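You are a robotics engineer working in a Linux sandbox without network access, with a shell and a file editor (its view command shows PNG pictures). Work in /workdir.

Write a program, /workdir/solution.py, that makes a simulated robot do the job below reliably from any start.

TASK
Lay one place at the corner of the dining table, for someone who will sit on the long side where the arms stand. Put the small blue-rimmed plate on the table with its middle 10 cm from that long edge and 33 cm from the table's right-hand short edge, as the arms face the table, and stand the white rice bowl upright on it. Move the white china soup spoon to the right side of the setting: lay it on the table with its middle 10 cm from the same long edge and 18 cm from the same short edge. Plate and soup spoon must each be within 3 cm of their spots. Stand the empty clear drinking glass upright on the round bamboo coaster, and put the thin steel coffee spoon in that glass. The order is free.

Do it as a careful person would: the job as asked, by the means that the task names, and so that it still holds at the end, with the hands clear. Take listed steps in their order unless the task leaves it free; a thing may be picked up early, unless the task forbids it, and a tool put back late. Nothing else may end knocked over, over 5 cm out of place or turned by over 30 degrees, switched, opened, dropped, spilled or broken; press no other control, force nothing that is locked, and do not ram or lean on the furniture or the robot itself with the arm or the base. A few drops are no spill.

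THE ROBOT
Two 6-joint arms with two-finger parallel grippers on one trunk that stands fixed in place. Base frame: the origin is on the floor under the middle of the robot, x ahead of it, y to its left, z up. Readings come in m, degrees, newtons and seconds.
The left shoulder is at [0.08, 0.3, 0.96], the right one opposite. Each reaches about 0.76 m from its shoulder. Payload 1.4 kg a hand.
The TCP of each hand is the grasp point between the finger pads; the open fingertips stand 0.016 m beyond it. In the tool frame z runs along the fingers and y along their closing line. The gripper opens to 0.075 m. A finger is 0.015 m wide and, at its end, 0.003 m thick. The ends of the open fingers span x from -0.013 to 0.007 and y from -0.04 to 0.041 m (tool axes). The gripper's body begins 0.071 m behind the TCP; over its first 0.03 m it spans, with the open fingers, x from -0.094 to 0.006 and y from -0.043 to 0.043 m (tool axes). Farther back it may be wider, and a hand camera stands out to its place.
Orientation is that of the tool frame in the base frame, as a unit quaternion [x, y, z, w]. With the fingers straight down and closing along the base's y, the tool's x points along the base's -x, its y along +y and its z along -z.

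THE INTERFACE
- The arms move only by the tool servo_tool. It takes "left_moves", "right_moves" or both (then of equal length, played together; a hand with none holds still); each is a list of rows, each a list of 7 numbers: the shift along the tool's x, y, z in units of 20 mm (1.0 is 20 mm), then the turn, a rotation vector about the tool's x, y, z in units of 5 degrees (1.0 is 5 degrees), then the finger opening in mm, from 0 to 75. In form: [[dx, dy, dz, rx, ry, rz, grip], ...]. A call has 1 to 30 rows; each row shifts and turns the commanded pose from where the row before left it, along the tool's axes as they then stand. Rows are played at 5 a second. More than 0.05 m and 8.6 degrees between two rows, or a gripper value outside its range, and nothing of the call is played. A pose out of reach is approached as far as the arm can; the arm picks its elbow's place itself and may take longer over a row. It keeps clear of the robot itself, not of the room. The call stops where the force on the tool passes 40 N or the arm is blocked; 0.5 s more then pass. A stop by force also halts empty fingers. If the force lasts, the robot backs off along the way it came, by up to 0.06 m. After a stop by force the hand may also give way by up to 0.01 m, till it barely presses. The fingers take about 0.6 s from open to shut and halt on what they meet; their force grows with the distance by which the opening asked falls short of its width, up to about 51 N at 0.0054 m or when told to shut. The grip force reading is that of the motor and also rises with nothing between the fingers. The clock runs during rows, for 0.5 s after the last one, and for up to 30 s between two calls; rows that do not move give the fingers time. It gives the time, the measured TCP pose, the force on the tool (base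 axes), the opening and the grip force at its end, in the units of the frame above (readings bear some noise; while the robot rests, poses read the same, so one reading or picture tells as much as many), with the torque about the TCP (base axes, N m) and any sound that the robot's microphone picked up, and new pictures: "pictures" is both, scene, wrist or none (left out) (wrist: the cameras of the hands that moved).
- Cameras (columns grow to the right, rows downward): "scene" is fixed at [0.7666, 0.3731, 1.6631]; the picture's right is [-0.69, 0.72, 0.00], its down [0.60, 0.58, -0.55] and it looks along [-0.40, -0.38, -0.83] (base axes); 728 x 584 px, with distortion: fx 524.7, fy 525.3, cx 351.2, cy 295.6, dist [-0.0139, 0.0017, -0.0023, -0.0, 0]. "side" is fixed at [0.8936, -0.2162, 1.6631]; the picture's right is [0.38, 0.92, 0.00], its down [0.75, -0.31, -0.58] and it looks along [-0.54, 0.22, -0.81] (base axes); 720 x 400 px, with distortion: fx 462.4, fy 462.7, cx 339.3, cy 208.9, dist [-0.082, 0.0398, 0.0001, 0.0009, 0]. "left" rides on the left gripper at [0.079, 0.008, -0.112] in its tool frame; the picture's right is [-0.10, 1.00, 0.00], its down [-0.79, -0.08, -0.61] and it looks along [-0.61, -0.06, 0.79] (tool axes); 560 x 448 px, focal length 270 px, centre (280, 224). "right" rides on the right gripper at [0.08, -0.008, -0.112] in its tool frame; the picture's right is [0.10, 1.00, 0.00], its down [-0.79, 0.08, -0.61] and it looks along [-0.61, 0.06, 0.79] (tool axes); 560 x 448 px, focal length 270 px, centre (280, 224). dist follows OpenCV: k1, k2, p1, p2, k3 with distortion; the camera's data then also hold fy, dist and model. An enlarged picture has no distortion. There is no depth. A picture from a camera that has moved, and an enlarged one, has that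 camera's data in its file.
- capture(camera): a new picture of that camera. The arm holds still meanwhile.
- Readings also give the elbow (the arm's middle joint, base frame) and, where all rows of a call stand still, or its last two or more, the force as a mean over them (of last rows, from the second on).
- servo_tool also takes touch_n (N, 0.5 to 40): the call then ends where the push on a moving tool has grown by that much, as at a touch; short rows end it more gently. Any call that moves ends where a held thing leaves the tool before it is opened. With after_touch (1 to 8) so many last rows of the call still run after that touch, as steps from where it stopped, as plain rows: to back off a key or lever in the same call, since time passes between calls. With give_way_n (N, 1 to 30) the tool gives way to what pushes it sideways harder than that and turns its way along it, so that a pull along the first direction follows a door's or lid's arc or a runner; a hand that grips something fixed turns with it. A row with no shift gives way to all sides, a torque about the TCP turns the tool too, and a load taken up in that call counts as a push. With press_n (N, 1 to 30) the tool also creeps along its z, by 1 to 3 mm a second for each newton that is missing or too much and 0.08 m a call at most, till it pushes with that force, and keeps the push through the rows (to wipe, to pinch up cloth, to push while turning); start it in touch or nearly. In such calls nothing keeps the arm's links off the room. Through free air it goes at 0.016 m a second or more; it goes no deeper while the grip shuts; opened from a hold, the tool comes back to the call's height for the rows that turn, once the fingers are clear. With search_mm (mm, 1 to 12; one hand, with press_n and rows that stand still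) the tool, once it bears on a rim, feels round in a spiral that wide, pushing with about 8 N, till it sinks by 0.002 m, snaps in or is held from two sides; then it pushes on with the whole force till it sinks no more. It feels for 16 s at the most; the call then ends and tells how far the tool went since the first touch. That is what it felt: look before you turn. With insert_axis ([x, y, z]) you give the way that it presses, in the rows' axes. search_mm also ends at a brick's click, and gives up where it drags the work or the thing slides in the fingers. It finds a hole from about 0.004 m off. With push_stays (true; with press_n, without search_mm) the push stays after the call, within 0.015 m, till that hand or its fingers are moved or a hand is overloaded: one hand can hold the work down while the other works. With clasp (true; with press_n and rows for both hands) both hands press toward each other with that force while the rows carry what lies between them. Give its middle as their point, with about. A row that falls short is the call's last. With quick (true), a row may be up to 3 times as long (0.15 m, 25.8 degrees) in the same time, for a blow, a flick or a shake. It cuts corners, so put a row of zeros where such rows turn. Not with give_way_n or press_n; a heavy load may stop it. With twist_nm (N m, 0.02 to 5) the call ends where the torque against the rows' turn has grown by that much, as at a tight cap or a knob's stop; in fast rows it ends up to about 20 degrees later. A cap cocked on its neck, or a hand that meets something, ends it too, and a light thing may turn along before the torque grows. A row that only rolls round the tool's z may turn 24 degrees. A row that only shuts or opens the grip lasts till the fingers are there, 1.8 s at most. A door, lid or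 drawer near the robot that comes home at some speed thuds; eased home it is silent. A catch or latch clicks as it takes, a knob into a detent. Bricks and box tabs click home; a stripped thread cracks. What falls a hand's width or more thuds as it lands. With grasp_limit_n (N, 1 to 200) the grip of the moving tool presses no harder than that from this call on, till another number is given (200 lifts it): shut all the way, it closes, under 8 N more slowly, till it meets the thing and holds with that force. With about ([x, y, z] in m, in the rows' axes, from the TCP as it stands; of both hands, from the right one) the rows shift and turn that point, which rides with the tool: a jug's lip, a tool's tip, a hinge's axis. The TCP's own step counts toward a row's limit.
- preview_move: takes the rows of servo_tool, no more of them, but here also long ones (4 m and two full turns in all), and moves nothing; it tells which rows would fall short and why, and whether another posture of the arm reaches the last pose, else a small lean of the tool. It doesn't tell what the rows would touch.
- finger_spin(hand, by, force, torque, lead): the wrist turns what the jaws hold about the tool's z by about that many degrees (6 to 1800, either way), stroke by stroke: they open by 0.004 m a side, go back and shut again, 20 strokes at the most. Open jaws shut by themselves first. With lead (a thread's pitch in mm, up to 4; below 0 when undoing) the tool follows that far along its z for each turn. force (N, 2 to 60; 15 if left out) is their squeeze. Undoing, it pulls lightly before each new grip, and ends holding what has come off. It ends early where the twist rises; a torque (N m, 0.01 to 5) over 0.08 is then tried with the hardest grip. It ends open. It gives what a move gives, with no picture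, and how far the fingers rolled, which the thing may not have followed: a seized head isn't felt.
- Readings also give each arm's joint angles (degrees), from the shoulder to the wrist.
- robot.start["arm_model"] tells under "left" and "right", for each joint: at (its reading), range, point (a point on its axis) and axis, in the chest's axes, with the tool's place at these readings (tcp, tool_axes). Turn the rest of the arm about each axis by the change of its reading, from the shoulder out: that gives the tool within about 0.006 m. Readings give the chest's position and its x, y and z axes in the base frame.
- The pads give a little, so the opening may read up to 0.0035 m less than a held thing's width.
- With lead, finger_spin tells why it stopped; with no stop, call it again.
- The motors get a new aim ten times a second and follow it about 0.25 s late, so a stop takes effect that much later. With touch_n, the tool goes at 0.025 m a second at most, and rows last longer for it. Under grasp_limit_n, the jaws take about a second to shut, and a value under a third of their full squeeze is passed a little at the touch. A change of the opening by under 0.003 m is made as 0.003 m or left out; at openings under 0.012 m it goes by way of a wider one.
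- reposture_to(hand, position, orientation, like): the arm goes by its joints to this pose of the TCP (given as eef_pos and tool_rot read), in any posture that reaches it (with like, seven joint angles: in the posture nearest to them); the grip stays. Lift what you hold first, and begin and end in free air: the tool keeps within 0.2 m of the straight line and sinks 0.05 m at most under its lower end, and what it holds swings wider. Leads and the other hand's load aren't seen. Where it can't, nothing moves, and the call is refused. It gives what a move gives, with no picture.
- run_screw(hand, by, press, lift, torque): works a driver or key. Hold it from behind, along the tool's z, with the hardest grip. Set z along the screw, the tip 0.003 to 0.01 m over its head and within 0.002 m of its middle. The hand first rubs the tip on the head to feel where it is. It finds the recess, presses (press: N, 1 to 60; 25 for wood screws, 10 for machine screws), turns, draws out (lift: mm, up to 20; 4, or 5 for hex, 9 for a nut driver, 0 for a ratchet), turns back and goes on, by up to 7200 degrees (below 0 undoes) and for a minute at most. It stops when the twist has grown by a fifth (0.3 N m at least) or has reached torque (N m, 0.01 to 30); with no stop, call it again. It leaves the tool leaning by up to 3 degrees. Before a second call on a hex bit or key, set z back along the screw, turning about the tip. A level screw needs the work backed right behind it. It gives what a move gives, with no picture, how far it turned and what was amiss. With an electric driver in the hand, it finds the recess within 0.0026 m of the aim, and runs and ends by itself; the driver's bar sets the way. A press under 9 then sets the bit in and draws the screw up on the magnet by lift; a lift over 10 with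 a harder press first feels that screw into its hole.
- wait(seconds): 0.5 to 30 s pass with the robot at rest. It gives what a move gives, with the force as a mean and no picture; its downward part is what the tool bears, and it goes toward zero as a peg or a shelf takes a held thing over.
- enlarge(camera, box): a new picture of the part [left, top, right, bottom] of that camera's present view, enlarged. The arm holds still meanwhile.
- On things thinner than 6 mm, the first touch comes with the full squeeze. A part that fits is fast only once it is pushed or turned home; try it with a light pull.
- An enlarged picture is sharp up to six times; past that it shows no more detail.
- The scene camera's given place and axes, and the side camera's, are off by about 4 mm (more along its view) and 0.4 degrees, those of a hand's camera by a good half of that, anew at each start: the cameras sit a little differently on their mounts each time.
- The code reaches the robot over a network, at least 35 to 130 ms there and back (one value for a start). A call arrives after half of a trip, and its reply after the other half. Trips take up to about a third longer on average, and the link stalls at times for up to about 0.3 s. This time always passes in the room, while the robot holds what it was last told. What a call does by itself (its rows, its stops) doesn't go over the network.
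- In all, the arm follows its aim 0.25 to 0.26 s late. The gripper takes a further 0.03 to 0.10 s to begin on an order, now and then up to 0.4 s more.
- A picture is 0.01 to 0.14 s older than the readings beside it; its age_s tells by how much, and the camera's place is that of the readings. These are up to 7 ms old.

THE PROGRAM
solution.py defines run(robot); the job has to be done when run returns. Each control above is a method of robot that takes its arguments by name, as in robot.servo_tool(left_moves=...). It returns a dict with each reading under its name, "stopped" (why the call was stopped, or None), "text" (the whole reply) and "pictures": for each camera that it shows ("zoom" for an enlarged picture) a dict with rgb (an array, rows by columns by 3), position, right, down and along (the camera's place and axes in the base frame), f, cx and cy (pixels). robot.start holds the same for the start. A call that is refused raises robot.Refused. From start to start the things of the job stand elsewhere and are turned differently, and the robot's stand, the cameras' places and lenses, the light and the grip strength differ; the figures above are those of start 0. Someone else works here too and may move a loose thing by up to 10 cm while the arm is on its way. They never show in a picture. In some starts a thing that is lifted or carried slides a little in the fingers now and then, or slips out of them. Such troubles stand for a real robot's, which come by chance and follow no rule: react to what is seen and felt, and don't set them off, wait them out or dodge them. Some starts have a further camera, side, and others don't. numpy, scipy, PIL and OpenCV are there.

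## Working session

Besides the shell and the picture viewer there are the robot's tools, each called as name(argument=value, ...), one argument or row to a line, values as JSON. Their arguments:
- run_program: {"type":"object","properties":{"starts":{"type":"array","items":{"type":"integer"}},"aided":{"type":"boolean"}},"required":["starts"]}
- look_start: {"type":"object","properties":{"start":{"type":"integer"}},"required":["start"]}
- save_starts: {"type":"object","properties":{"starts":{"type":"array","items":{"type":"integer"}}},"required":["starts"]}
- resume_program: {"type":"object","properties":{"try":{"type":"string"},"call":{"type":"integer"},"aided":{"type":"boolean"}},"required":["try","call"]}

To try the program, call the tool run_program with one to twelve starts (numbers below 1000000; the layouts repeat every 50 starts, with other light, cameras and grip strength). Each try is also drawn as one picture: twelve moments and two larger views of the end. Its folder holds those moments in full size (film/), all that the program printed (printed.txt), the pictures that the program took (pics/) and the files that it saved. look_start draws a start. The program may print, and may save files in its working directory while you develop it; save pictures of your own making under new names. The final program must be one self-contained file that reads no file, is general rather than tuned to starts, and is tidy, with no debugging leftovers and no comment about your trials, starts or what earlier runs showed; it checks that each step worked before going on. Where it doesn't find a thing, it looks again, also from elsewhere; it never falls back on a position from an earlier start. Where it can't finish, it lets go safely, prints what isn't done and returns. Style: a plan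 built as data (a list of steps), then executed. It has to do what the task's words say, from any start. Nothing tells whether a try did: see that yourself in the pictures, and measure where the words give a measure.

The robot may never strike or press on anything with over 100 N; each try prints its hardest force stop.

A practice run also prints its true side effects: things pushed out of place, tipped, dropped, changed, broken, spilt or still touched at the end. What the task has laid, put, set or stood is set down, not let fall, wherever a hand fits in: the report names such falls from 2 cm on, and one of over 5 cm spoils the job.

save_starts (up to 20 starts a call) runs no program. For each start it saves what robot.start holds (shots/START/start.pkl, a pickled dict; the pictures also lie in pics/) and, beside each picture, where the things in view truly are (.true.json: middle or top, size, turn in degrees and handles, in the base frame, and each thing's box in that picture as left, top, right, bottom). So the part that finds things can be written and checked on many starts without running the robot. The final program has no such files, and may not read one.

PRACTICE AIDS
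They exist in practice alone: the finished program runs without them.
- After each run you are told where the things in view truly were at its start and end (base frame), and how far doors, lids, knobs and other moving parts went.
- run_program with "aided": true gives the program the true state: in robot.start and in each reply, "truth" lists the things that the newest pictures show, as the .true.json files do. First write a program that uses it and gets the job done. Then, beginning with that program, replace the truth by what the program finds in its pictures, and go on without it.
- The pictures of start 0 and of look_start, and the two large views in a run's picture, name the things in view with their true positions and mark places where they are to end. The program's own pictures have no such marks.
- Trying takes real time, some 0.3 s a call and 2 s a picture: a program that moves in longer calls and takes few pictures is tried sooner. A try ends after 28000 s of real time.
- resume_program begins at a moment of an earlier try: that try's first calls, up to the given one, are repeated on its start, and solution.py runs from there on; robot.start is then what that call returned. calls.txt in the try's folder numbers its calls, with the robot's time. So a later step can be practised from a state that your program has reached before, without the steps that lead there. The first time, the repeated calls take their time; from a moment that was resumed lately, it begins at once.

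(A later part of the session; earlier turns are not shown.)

View /workdir/view/g.png

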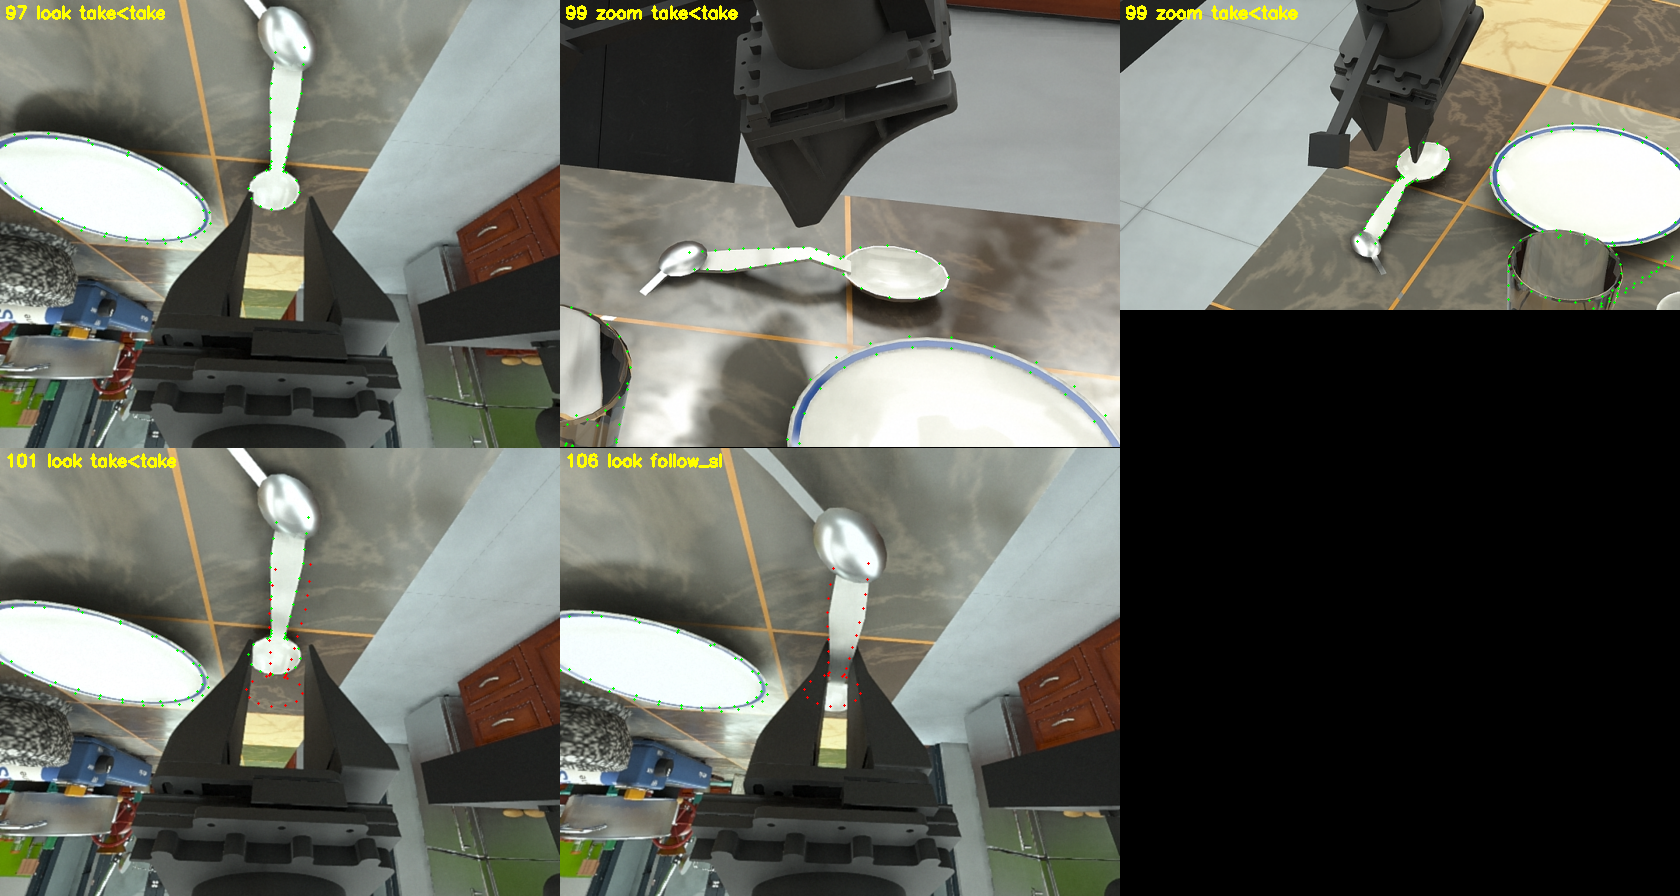

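```bash
cd /workdir && wc -l parts/* && ls dev && ls tries 2>/dev/null | tail -20; ls
```

```text
  109 parts/1_base.py
  172 parts/2_view.py
  211 parts/3_things.py
   84 parts/4_linkage.py
   46 parts/5_hand.py
  186 parts/6_arm.py
  117 parts/7_scene.py
  215 parts/8_planner.py
  259 parts/9_job.py
 1399 total
a_beam.py
a_cal.py
a_cal2.py
a_fric.py
a_fric2.py
build.py
cal.pkl
core.py
ed.py
fingeredge.py
fitplate.py
fitspoon.py
gridfit0.py
ik0.py
kin.py
lg.sh
lib.py
mosaic.py
reg0.py
rep.py
show.py
sol_009.py
t_corner.py
t_find.py
t_ik.py
t_inhand.py
t_init.py
t_lean.py
t_look.py
t_mount.py
t_plan.py
t_stress.py
tab.py
x_gather.py
x_log.py
x_noside.py
x_prev.py
x_run1.py
dev
log.txt
parts
pics
runs
shots
solution.py
start0
view
```

```bash
cd /workdir && cat parts/1_base.py parts/2_view.py parts/3_things.py
```

```text
import itertools
from collections import Counter
from dataclasses import dataclass, replace
from functools import cached_property

import cv2
import numpy as np
from scipy.fft import fft2, ifft2
from scipy.optimize import least_squares
from scipy.spatial.transform import Rotation

# The table: its height, and its tile joints (first one from each edge, then their pitch).
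TABLE_HEIGHT = 0.76
FIRST_JOINT, TILE_PITCH = 0.12, 0.195
WORK_AREA = ((-0.02, 0.33), (-0.02, 0.85))
UP = np.array([0.0, 0.0, 1.0])


class Trouble(Exception):
    """A part of the work could not be carried through."""


# ---------------------------------------------------------------------------------------------
# Geometry. Poses are 4 x 4 matrices, single or stacked.
# ---------------------------------------------------------------------------------------------

def pose(position=(0, 0, 0), rotation=np.eye(3)):
    position, rotation = np.asarray(position, float), np.asarray(rotation, float)
    out = np.zeros(np.broadcast_shapes(position.shape[:-1], rotation.shape[:-2]) + (4, 4))
    out[..., :3, :3], out[..., :3, 3], out[..., 3, 3] = rotation, position, 1
    return out


def rotation(vector):
    vector = np.asarray(vector, float)
    return Rotation.from_rotvec(vector.reshape(-1, 3)).as_matrix().reshape(vector.shape + (3,))


def turn(axis, degrees):
    return rotation(np.radians(degrees)[..., None] * np.eye(3)["xyz".index(axis)])


def aimed(azimuth, tilt, roll=0):
    """The tool's axes with its fingers tilted from straight down toward the azimuth, then rolled."""
    return turn("z", azimuth) @ turn("y", 180 - tilt) @ turn("z", roll)


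def rotation_between(a, b):
    """The rotation vector, in the common frame, that turns pose a's axes into pose b's."""
    return Rotation.from_matrix(b[..., :3, :3] @ np.swapaxes(a[..., :3, :3], -1, -2)).as_rotvec()


def difference(a, b):
    """The change that nudges pose a into pose b."""
    return np.concatenate([(b - a)[..., :3, 3], rotation_between(a, b)], -1)


def nudged(base, change):
    """The pose shifted by change[:3] and turned about its own origin by change[3:]."""
    change = np.asarray(change, float)
    return pose(base[..., :3, 3] + change[..., :3], rotation(change[..., 3:]) @ base[..., :3, :3])


def shifted(base, shift):
    return pose(base[..., :3, 3] + shift, base[..., :3, :3])


def place(poses, points):
    """Points (m, 3) of a body at each of the poses."""
    return points @ np.swapaxes(poses[..., :3, :3], -1, -2) + poses[..., None, :3, 3]


def inverse(poses):
    return np.linalg.inv(poses)


def heading(vector):
    return np.degrees(np.arctan2(vector[..., 1], vector[..., 0]))


def length(vector):
    return np.linalg.norm(vector, axis=-1)


def unit(vector):
    return vector / (length(vector)[..., None] + 1e-12)


def lattice(*axes):
    return np.stack(np.meshgrid(*axes, indexing="ij"), -1).reshape(-1, len(axes))


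def nearest_rotation(matrix):
    u, _, v = np.linalg.svd(np.asarray(matrix, float))
    return u @ v


def polyline(corners, spacing):
    corners = np.asarray(corners, float)
    legs = [np.linspace(a, b, int(np.ceil(length(b - a) / spacing)), endpoint=False)
            for a, b in zip(corners, corners[1:])]
    return np.vstack(legs + [corners[-1:]])


def ring(radius, z, count=48, start=0, end=360):
    angle = np.radians(np.linspace(start, end, count + 1))
    return np.c_[np.c_[np.cos(angle), np.sin(angle)] * radius, np.full(count + 1, z)]


# ---------------------------------------------------------------------------------------------
# Pictures, and where they were taken from
# ---------------------------------------------------------------------------------------------

CHANNELS = {
    "white": lambda rgb: rgb.min(-1),
    "grey": lambda rgb: rgb.mean(-1),
    "blue": lambda rgb: rgb[..., 2] - rgb[..., 0],
    "orange": lambda rgb: rgb[..., 0] - rgb[..., 2],
    "joint": lambda rgb: rgb[..., 0] - 0.7 * rgb[..., 1] - 0.3 * rgb[..., 2],
}


def camera_pose(picture):
    axes = np.transpose([picture["right"], picture["down"], picture["along"]])
    return pose(picture["position"], nearest_rotation(axes))


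def sample(image, pixels):
    """The image's values at the pixels (..., 2); zero outside it."""
    flat = np.clip(pixels, -9, 9999).astype(np.float32).reshape(-1, 2)
    rows = np.resize(flat, (-(-len(flat) // 1024), 1024, 2))
    values = cv2.remap(image, rows, None, cv2.INTER_LINEAR)
    return values.reshape((-1,) + image.shape[2:])[:len(flat)].reshape(pixels.shape[:-1] + image.shape[2:])


def edge_field(image, blur, contrast):
    """The image's gradient, saturating towards length 1 above the contrast (levels a pixel)."""
    smooth = cv2.GaussianBlur(image, (0, 0), blur)
    gradient = np.dstack([cv2.Sobel(smooth, cv2.CV_32F, 1, 0), cv2.Sobel(smooth, cv2.CV_32F, 0, 1)]) / 8
    return gradient / np.sqrt((gradient ** 2).sum(-1, keepdims=True) + contrast ** 2)


class View:
    """An undistorted picture with the pose of its camera."""

    def __init__(self, picture, where):
        self.pose = where
        self.focal = np.array([picture["f"], picture.get("fy", picture["f"])])
        self.centre = np.array([picture["cx"], picture["cy"]]) - 0.5
        self.rgb = picture["rgb"].astype(np.float32)
        self.clear = np.ones(self.rgb.shape[:2], np.float32)
        if "dist" in picture:
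            lens = np.diag([*self.focal, 1.0])
            lens[:2, 2] = self.centre
            self.rgb, self.clear = (cv2.undistort(image, lens, np.array(picture["dist"], float))
                                    for image in (self.rgb, self.clear))
            self.clear = cv2.erode(np.floor(self.clear + 0.01), np.ones((7, 7)))
        self._edges = {}

    def pixels(self, points, where=None):
        where = self.pose if where is None else where
        local = (points - where[..., None, :3, 3]) @ where[..., :3, :3]
        return local[..., :2] / np.maximum(local[..., 2:], 1e-4) * self.focal + self.centre

    def distance(self, point):
        return length(point - self.pose[:3, 3])

    def hide(self, points):
        """Leaves out the part of the picture that a body with these corners covers."""
        hull = cv2.convexHull(np.clip(self.pixels(points), -5000, 5000).astype(np.int32))
        cv2.fillConvexPoly(self.clear, hull, 0)
        cv2.polylines(self.clear, [hull], True, 0, 7)

    def edges(self, channel, blur, contrast):
        key = channel, blur, contrast
        if key not in self._edges:
            self._edges[key] = edge_field(CHANNELS[channel](self.rgb), blur, contrast) * self.clear[..., None]
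        return self._edges[key]

    def top_view(self, image, xs, ys, z):
        """The image as it lies on the level plane at height z; rows follow x, columns y."""
        return sample(image, self.pixels(lattice(xs, ys, [z]))).reshape(len(xs), len(ys), *image.shape[2:])

    @cached_property
    def joints(self):
        """How much each pixel looks like a thin orange tile joint."""
        orange = cv2.GaussianBlur(CHANNELS["joint"](self.rgb), (0, 0), 0.8)
        disc = cv2.getStructuringElement(cv2.MORPH_ELLIPSE, (15, 15))
        return cv2.morphologyEx(orange, cv2.MORPH_TOPHAT, disc) * self.clear


def joint_lines():
    """Points on the tile joints of the table's near part, and the joints' directions there."""
    places = FIRST_JOINT + TILE_PITCH * np.arange(6)
    long = lattice(places[:3], np.arange(0.006, 1.1, 0.007), [0])
    short = lattice(np.arange(0.006, 0.56, 0.007), places, [0])
    return np.vstack([long, short]), np.repeat([[0, 1, 0], [1, 0, 0]], [len(long), len(short)], axis=0)


def find_corner(views):
    """The table's near right corner (x, y), from views whose poses are in the base frame."""
    step = 0.002
    xs, ys = np.arange(0.1, 1.0, step), np.arange(-0.8, 0.7, step)
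    joints, borders = np.zeros((2, len(xs), len(ys))), np.zeros((2, len(xs), len(ys)))
    for view in views:
        seen = cv2.erode(np.floor(view.top_view(view.clear, xs, ys, TABLE_HEIGHT) + 0.01), np.ones((9, 9)))
        ridge = np.clip(view.top_view(view.joints, xs, ys, TABLE_HEIGHT) / 25, 0, 1)
        warmth = edge_field(view.top_view(CHANNELS["orange"](view.rgb), xs, ys, TABLE_HEIGHT), 2, 2)
        for axis, along in enumerate([(41, 1), (1, 41)]):
            line = cv2.blur(ridge * seen, along)
            joints[axis] += line - cv2.blur(line, (15, 15))
            borders[axis] += warmth[..., 1 - axis] * seen

    def beyond(image, axis, reach):
        """At each cell, the mean of the image from there on along the axis."""
        size = (int(reach / step), 1) if axis else (1, int(reach / step))
        return cv2.blur(image, size, anchor=(0, 0), borderType=cv2.BORDER_CONSTANT)

    score = 0
    for axis, reach in enumerate([0.7, 0.3]):
        lines = cv2.GaussianBlur(beyond(joints[axis], 1 - axis, reach), (0, 0), 1.5)
        score = score + beyond(borders[axis], 1 - axis, reach)
        for k in range(-1, 2 + axis):
            offset = round((FIRST_JOINT + k * TILE_PITCH) / step)
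            score = score + np.roll(lines, -offset, axis) * (1 if k >= 0 else -1)
    i, j = np.unravel_index(score[:len(xs) // 2, :len(ys) // 2].argmax(), (len(xs) // 2, len(ys) // 2))
    return np.array([xs[i], ys[j]])


def register(view, spread, farthest):
    """Fits the view's pose to the tile joints up to a distance.

    spread is the covariance of the present pose's error. Returns the change of the pose, the
    covariance that remains and the number of joint points that fit.
    """
    points, directions = joint_lines()
    margin, distance = np.abs(view.pixels(points) - view.centre) - view.centre, view.distance(points)
    keep = (margin < 30).all(1) & (distance > 0.07) & (distance < farthest)
    points, directions, distance = points[keep], directions[keep], distance[keep]
    if len(points) < 2:
        return np.zeros(6), spread, 0
    first, root = view.pose, np.linalg.cholesky(spread)

    guesses = np.random.default_rng(0).normal(0, 1.3, (8000, 6)) @ root.T
    ridge = cv2.GaussianBlur(np.clip(view.joints - 8, 0, 20), (0, 0), 3)
    change = guesses[np.argmax(sample(ridge, view.pixels(points[::2], nudged(first, guesses))) @ (1 / distance[::2]))]

    def misfit(change):
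        return ((view.pixels(points[found], nudged(first, change)) - seen) * normals[found]).sum(1)

    def residuals(change):
        error = misfit(change)
        return np.r_[np.sign(error) * scale * np.sqrt(np.log1p((error / scale) ** 2)), np.linalg.solve(root, change)]

    for span in (10, 5, 3):
        now = nudged(first, change)
        pixels = view.pixels(points, now)
        normals = unit(view.pixels(points + 1e-3 * directions, now) - pixels)[:, ::-1] * [-1, 1]
        steps = np.arange(-span - 5, span + 5.1, 0.5)
        across = pixels[:, None] + steps[:, None] * normals[:, None]
        profiles = sample(view.joints, across)
        best = np.where(np.abs(steps) <= span, profiles, 0).argmax(1)
        peak = profiles[np.arange(len(points)), best]
        found = (peak > 14) & (sample(view.clear, across).min(1) > 0.5)
        weights = np.maximum(profiles - peak[:, None] / 2, 0) * (np.abs(steps - steps[best, None]) <= 6)
        offsets = weights[found] @ steps / weights[found].sum(1)
        seen, scale = pixels[found] + offsets[:, None] * normals[found], max(0.5, span / 8)
        solution = least_squares(residuals, change, x_scale=np.sqrt(np.diag(spread)))
        change = solution.x
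    return change, inverse(solution.jac.T @ solution.jac), int((np.abs(misfit(change)) < 1).sum())


def fixed_views(pictures, corner):
    """Views of the fixed cameras in the table frame, each fitted to the tile joints."""
    views = {}
    for name, picture in pictures.items():
        view = views[name] = View(picture, pose([*-corner, -TABLE_HEIGHT]) @ camera_pose(picture))
        view.pose = nudged(view.pose, register(view, np.diag([0.008] * 3 + [0.01] * 3) ** 2, 3.0)[0])
    return views


# ---------------------------------------------------------------------------------------------
# The things, and finding them. A thing's frame lies on the table under its middle; a spoon's
# x runs from the handle to the bowl.
# ---------------------------------------------------------------------------------------------

@dataclass
class Stroke:
    """A piece of outline, anticlockwise from above. The channel rises inward (sign 1), falls
    inward (-1) or just changes (0)."""
    points: np.ndarray
    channel: str
    sign: int = 1
    weight: float = 1.0


@dataclass
class Shape:
    outline: list
    level: float                 # height of the outline's most telling part
    columns: np.ndarray          # the room it takes: upright cylinders (x, y, radius, top)
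    headings: tuple = (0,)       # the ways it can be turned that look different
    contrast: float = 10.0
    sure: float = 0.5            # the match from which one picture counts as showing it
    faces_camera: bool = False   # the outline is a silhouette, given for a camera along x
    foot: float = 0.0            # the radius that it stands on
    floor: float = 0.0           # the height at which it bears another thing

    @property
    def round(self):
        return len(self.headings) == 1


def spoon_shape(handle, bowl, **rest):
    """handle: stations (x, half width, z); bowl: (x, half length, half width, z)."""
    side = polyline(handle, 0.004)
    oval = ring(bowl[1:3], bowl[3], 20, -160, 160) + [bowl[0], 0, 0]
    spine = polyline(handle, 0.012)
    columns = [(x, 0, half, z) for x, half, z in spine]
    columns += [(bowl[0] + k * (bowl[1] - bowl[2]), 0, bowl[2], bowl[3]) for k in (-1, 1)]
    return Shape([Stroke(np.vstack([side[::-1], side * [1, -1, 1]]), "white", weight=1.5), Stroke(oval, "white")],
                 columns=np.array(columns), headings=tuple(range(0, 360, 4)), **rest)


PLATE_RADIUS, PLATE_RIM = 0.080, 0.021
BOWL_RADIUS, BOWL_RIM = 0.055, 0.056
GLASS_RADIUS, GLASS_FOOT, GLASS_FLOOR, GLASS_RIM = 0.036, 0.0295, 0.008, 0.085
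COASTER_RADIUS, COASTER_TOP = 0.047, 0.006
GLASS_SIDE = polyline([ring(GLASS_FOOT, 0.004, 1, 84)[0], ring(GLASS_RADIUS, GLASS_RIM - 0.004, 1, 84)[0]], 0.006)

SHAPES = {
    "plate": Shape(
        [Stroke(ring(0.0742, 0.019), "blue", -1), Stroke(ring(0.0742, 0.019), "white"),
         Stroke(ring(PLATE_RADIUS, PLATE_RIM), "white")],
        PLATE_RIM, np.array([(0, 0, PLATE_RADIUS, PLATE_RIM)]), sure=0.28, foot=0.05, floor=0.008),
    "bowl": Shape(
        [Stroke(ring(BOWL_RADIUS, BOWL_RIM), "white")],
        BOWL_RIM, np.array([(0, 0, BOWL_RADIUS, BOWL_RIM)]), sure=0.4, foot=0.033),
    "coaster": Shape(
        [Stroke(ring(COASTER_RADIUS - 0.001, COASTER_TOP - 0.001), "orange")],
        COASTER_TOP, np.array([(0, 0, COASTER_RADIUS, COASTER_TOP)]), sure=0.28, floor=COASTER_TOP),
    "glass": Shape(
        [Stroke(ring(GLASS_RADIUS, GLASS_RIM), "grey", 0, 2.0),
         Stroke(GLASS_SIDE, "grey", 0, 0.6), Stroke(GLASS_SIDE * [1, -1, 1], "grey", 0, 0.6),
         Stroke(ring(GLASS_FOOT, 0.002, 14, -70, 70), "grey", 0, 0.3)],
        GLASS_RIM, np.array([(0, 0, GLASS_RADIUS, GLASS_RIM)]), contrast=4.0, sure=0.25, faces_camera=True,
        foot=GLASS_FOOT, floor=GLASS_FLOOR),
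    "soup spoon": spoon_shape(
        [(-0.068, 0.0066, 0.0025), (-0.047, 0.0082, 0.0066), (-0.005, 0.0046, 0.0184), (0.011, 0.0046, 0.0125)],
        (0.039, 0.028, 0.020, 0.012), level=0.012, sure=0.55),
    "coffee spoon": spoon_shape(
        [(-0.075, 0.0035, 0.003), (-0.050, 0.0041, 0.0065), (0.025, 0.0025, 0.0103), (0.044, 0.0023, 0.0065)],
        (0.059, 0.0157, 0.011, 0.005), level=0.007, sure=0.5),
}
# A thing in the hand, for the hand's camera and for the fixed ones. From close by, the glass shows just
# the near sides of its foot and rim; the steel spoon mirrors light or dark as it is turned.
GLASS_FRONT = replace(SHAPES["glass"], outline=[Stroke(ring(GLASS_FOOT, 0, 16, -60, 60), "grey", 0),
                                                Stroke(ring(GLASS_RADIUS, GLASS_RIM, 10, -28, 28), "grey", 0)])
STEEL = replace(SHAPES["coffee spoon"], contrast=4.0,
                outline=[replace(stroke, channel="grey", sign=0) for stroke in SHAPES["coffee spoon"].outline])
HELD = {name: (shape, shape) for name, shape in SHAPES.items()}
HELD.update({"glass": (GLASS_FRONT, SHAPES["glass"]), "coffee spoon": (STEEL, STEEL)})
# The upper part of the coffee spoon's handle, along z from the spoon's tip, whichever way it is rolled.
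HANDLE = Shape([Stroke(polyline([(0, side, 0.08), (0, side, 0.148)], 0.003), "grey", 0) for side in (-0.003, 0.003)],
               0, None, contrast=2.0, sure=0.24, faces_camera=True)


def on_end(where):
    return abs(where[2, 0]) > 0.5


def match(shape, view, poses, blur=1):
    """How well the view shows the outline at each pose (at most 1), and the part of it in sight."""
    toward = place(inverse(poses), view.pose[None, :3, 3])[:, 0]
    if shape.faces_camera:
        poses = poses @ pose(rotation=turn("z", heading(toward)))
    score = in_sight = 0
    for stroke in shape.outline:
        pixels = view.pixels(place(poses, stroke.points))
        middles, legs = (pixels[:, 1:] + pixels[:, :-1]) / 2, np.diff(pixels, axis=1)
        legs /= length(legs)[..., None] + 1e-9
        edges = sample(view.edges(stroke.channel, blur, shape.contrast), middles)
        across = edges[..., 0] * legs[..., 1] - edges[..., 1] * legs[..., 0]
        if stroke.sign:
            fit = stroke.sign * across * np.sign(toward[:, 2:])
        else:
            fit = across ** 2 - (edges * legs).sum(-1) ** 2
        score = score + stroke.weight * fit.mean(1)
        in_sight = in_sight + stroke.weight * sample(view.clear, middles).mean(1)
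    total = sum(stroke.weight for stroke in shape.outline)
    return score / total, in_sight / total


def agreement(shape, views, poses, step):
    """The matches in all views together, for poses that lie a step (m) apart."""
    total = 0
    for view in views:
        step_in_pixels = step * view.focal[0] / view.distance(poses[:, :3, 3].mean(0))
        total = total + match(shape, view, poses, 1 if step_in_pixels < 2 else 2 if step_in_pixels < 4 else 3)[0]
    return total


def best_fit(shape, views, start, vary, steps):
    """Searches round the start in ever finer steps. vary(pose, step) gives the poses to try."""
    for step in steps:
        poses = vary(start, step)
        start = poses[agreement(shape, views, poses, step).argmax()]
    return start


def refine(shape, views, start, steps=(0.002, 0.0008, 0.0003)):
    """The best fitting pose near the start for a thing that stands on a level surface."""
    reach = np.arange(-3, 4)
    changes = lattice(reach, reach, [0], [0], [0], [0] if shape.round else 15 * reach)
    return best_fit(shape, views, start, lambda at, step: nudged(at, changes * step), steps)


def evidence(shape, views, where):
    """The match in each of the views that has enough of the outline in sight, best first."""
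    results = [np.ravel(match(shape, view, where[None])) for view in views]
    return sorted((score / max(in_sight, 0.6) for score, in_sight in results if in_sight > 0.3), reverse=True)


def sighting(shape, views, expected):
    """The thing's pose, if one of the views shows it within millimetres of the expected one."""
    where = refine(shape, views, expected)
    return where if max(evidence(shape, views, where), default=0) > shape.sure else None


def proposals(shape, views, z, count):
    """The likeliest poses in the whole work area, from top views at the outline's level."""
    step, half = 0.002, 45
    xs, ys = (np.arange(low - half * step, high + half * step, step) for low, high in WORK_AREA)
    strokes = [stroke for stroke in shape.outline if np.ptp(stroke.points[:, 2]) < 0.02
               and abs(stroke.points[:, 2].mean() - shape.level) < 0.01]

    def as_complex(vectors, sign):
        numbers = vectors[..., 0] + 1j * vectors[..., 1]
        return sign * numbers if sign else numbers ** 2

    spectra = []
    for stroke in strokes:
        total = 0
        for view in views:
            top = view.top_view(CHANNELS[stroke.channel](view.rgb), xs, ys, z + shape.level)
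            clear = cv2.erode(view.top_view(view.clear, xs, ys, z + shape.level), np.ones((5, 5)))
            total = total + as_complex(edge_field(top, 0.9, shape.contrast)[..., ::-1], stroke.sign) * clear
        spectra.append(fft2(total.astype(np.complex64)))
    scores = []
    for angle in shape.headings:
        product = 0
        for stroke, spectrum in zip(strokes, spectra):
            points = polyline(stroke.points @ turn("z", angle).T, step / 2)[:, :2]
            legs = np.diff(points, axis=0)
            inward = legs[:, ::-1] * [-1, 1] / length(legs)[:, None]
            kernel = np.zeros(spectrum.shape, np.complex64)
            np.add.at(kernel, tuple(np.round(points[1:] / step).astype(int).T),
                      as_complex(inward, abs(stroke.sign)) * stroke.weight / len(legs))
            product = product + spectrum * fft2(kernel).conj()
        scores.append(ifft2(product).real[half:-half, half:-half])
    best, which = np.max(scores, 0), np.argmax(scores, 0)
    peaks = np.argwhere(best == cv2.dilate(best, np.ones((9, 9))))
    peaks = peaks[np.argsort(-best[tuple(peaks.T)])[:count]]
    return [pose([xs[i + half], ys[j + half], z], turn("z", shape.headings[which[i, j]])) for i, j in peaks]


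def slid_grip(name, views, hand, grip):
    """The hand's pose on the thing if the views (from the hand, fixed) clearly show a change, else None.

    A thing slides across the fingers and out of them (mm); a spoon that hangs from them swings (degrees).
    """
    if on_end(hand @ inverse(grip)):
        slides = lattice([-3, 0, 3], [-2, 0, 2], [-2, 0, 2, 4], [0], np.arange(-24, 25, 1.5), [0])
    else:
        depths = np.arange(-2, 31 if name == "glass" else 7, 2)
        slides = lattice(np.arange(-44, 45, 2), [-2, 0, 2], depths, [0], [-3, 0, 3], [0])
    grips = grip @ inverse(nudged(pose(), np.c_[slides[:, :3] / 1000, np.radians(slides[:, 3:])]))
    scores = sum(agreement(shape, seen, hand @ inverse(grips), 0.0015) for shape, seen in zip(HELD[name], views))
    slight = (length(slides[:, :3]) <= 8) & (length(slides[:, 3:]) <= 5)
    return grips[scores.argmax()] if scores.max() > scores[slight].max() + 0.15 else None


def leaning_match(views, glass):
    """The best match of a handle that stands on the glass's floor and leans on its rim, and its pose."""
    rims, tips = lattice(np.arange(360), np.arange(-0.028, -0.015, 0.002)).T
    leans = np.degrees(np.arctan2(GLASS_RADIUS - 0.003 - tips, GLASS_RIM - GLASS_FLOOR))
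    poses = glass @ pose(rotation=turn("z", rims)) @ pose(np.outer(tips, [1, 0, 0]) + GLASS_FLOOR * UP, turn("y", leans))
    scores, in_sight = np.sum([match(HANDLE, view, poses) for view in views], 0)
    scores /= in_sight + 0.5
    return scores.max(), poses[scores.argmax()]
```

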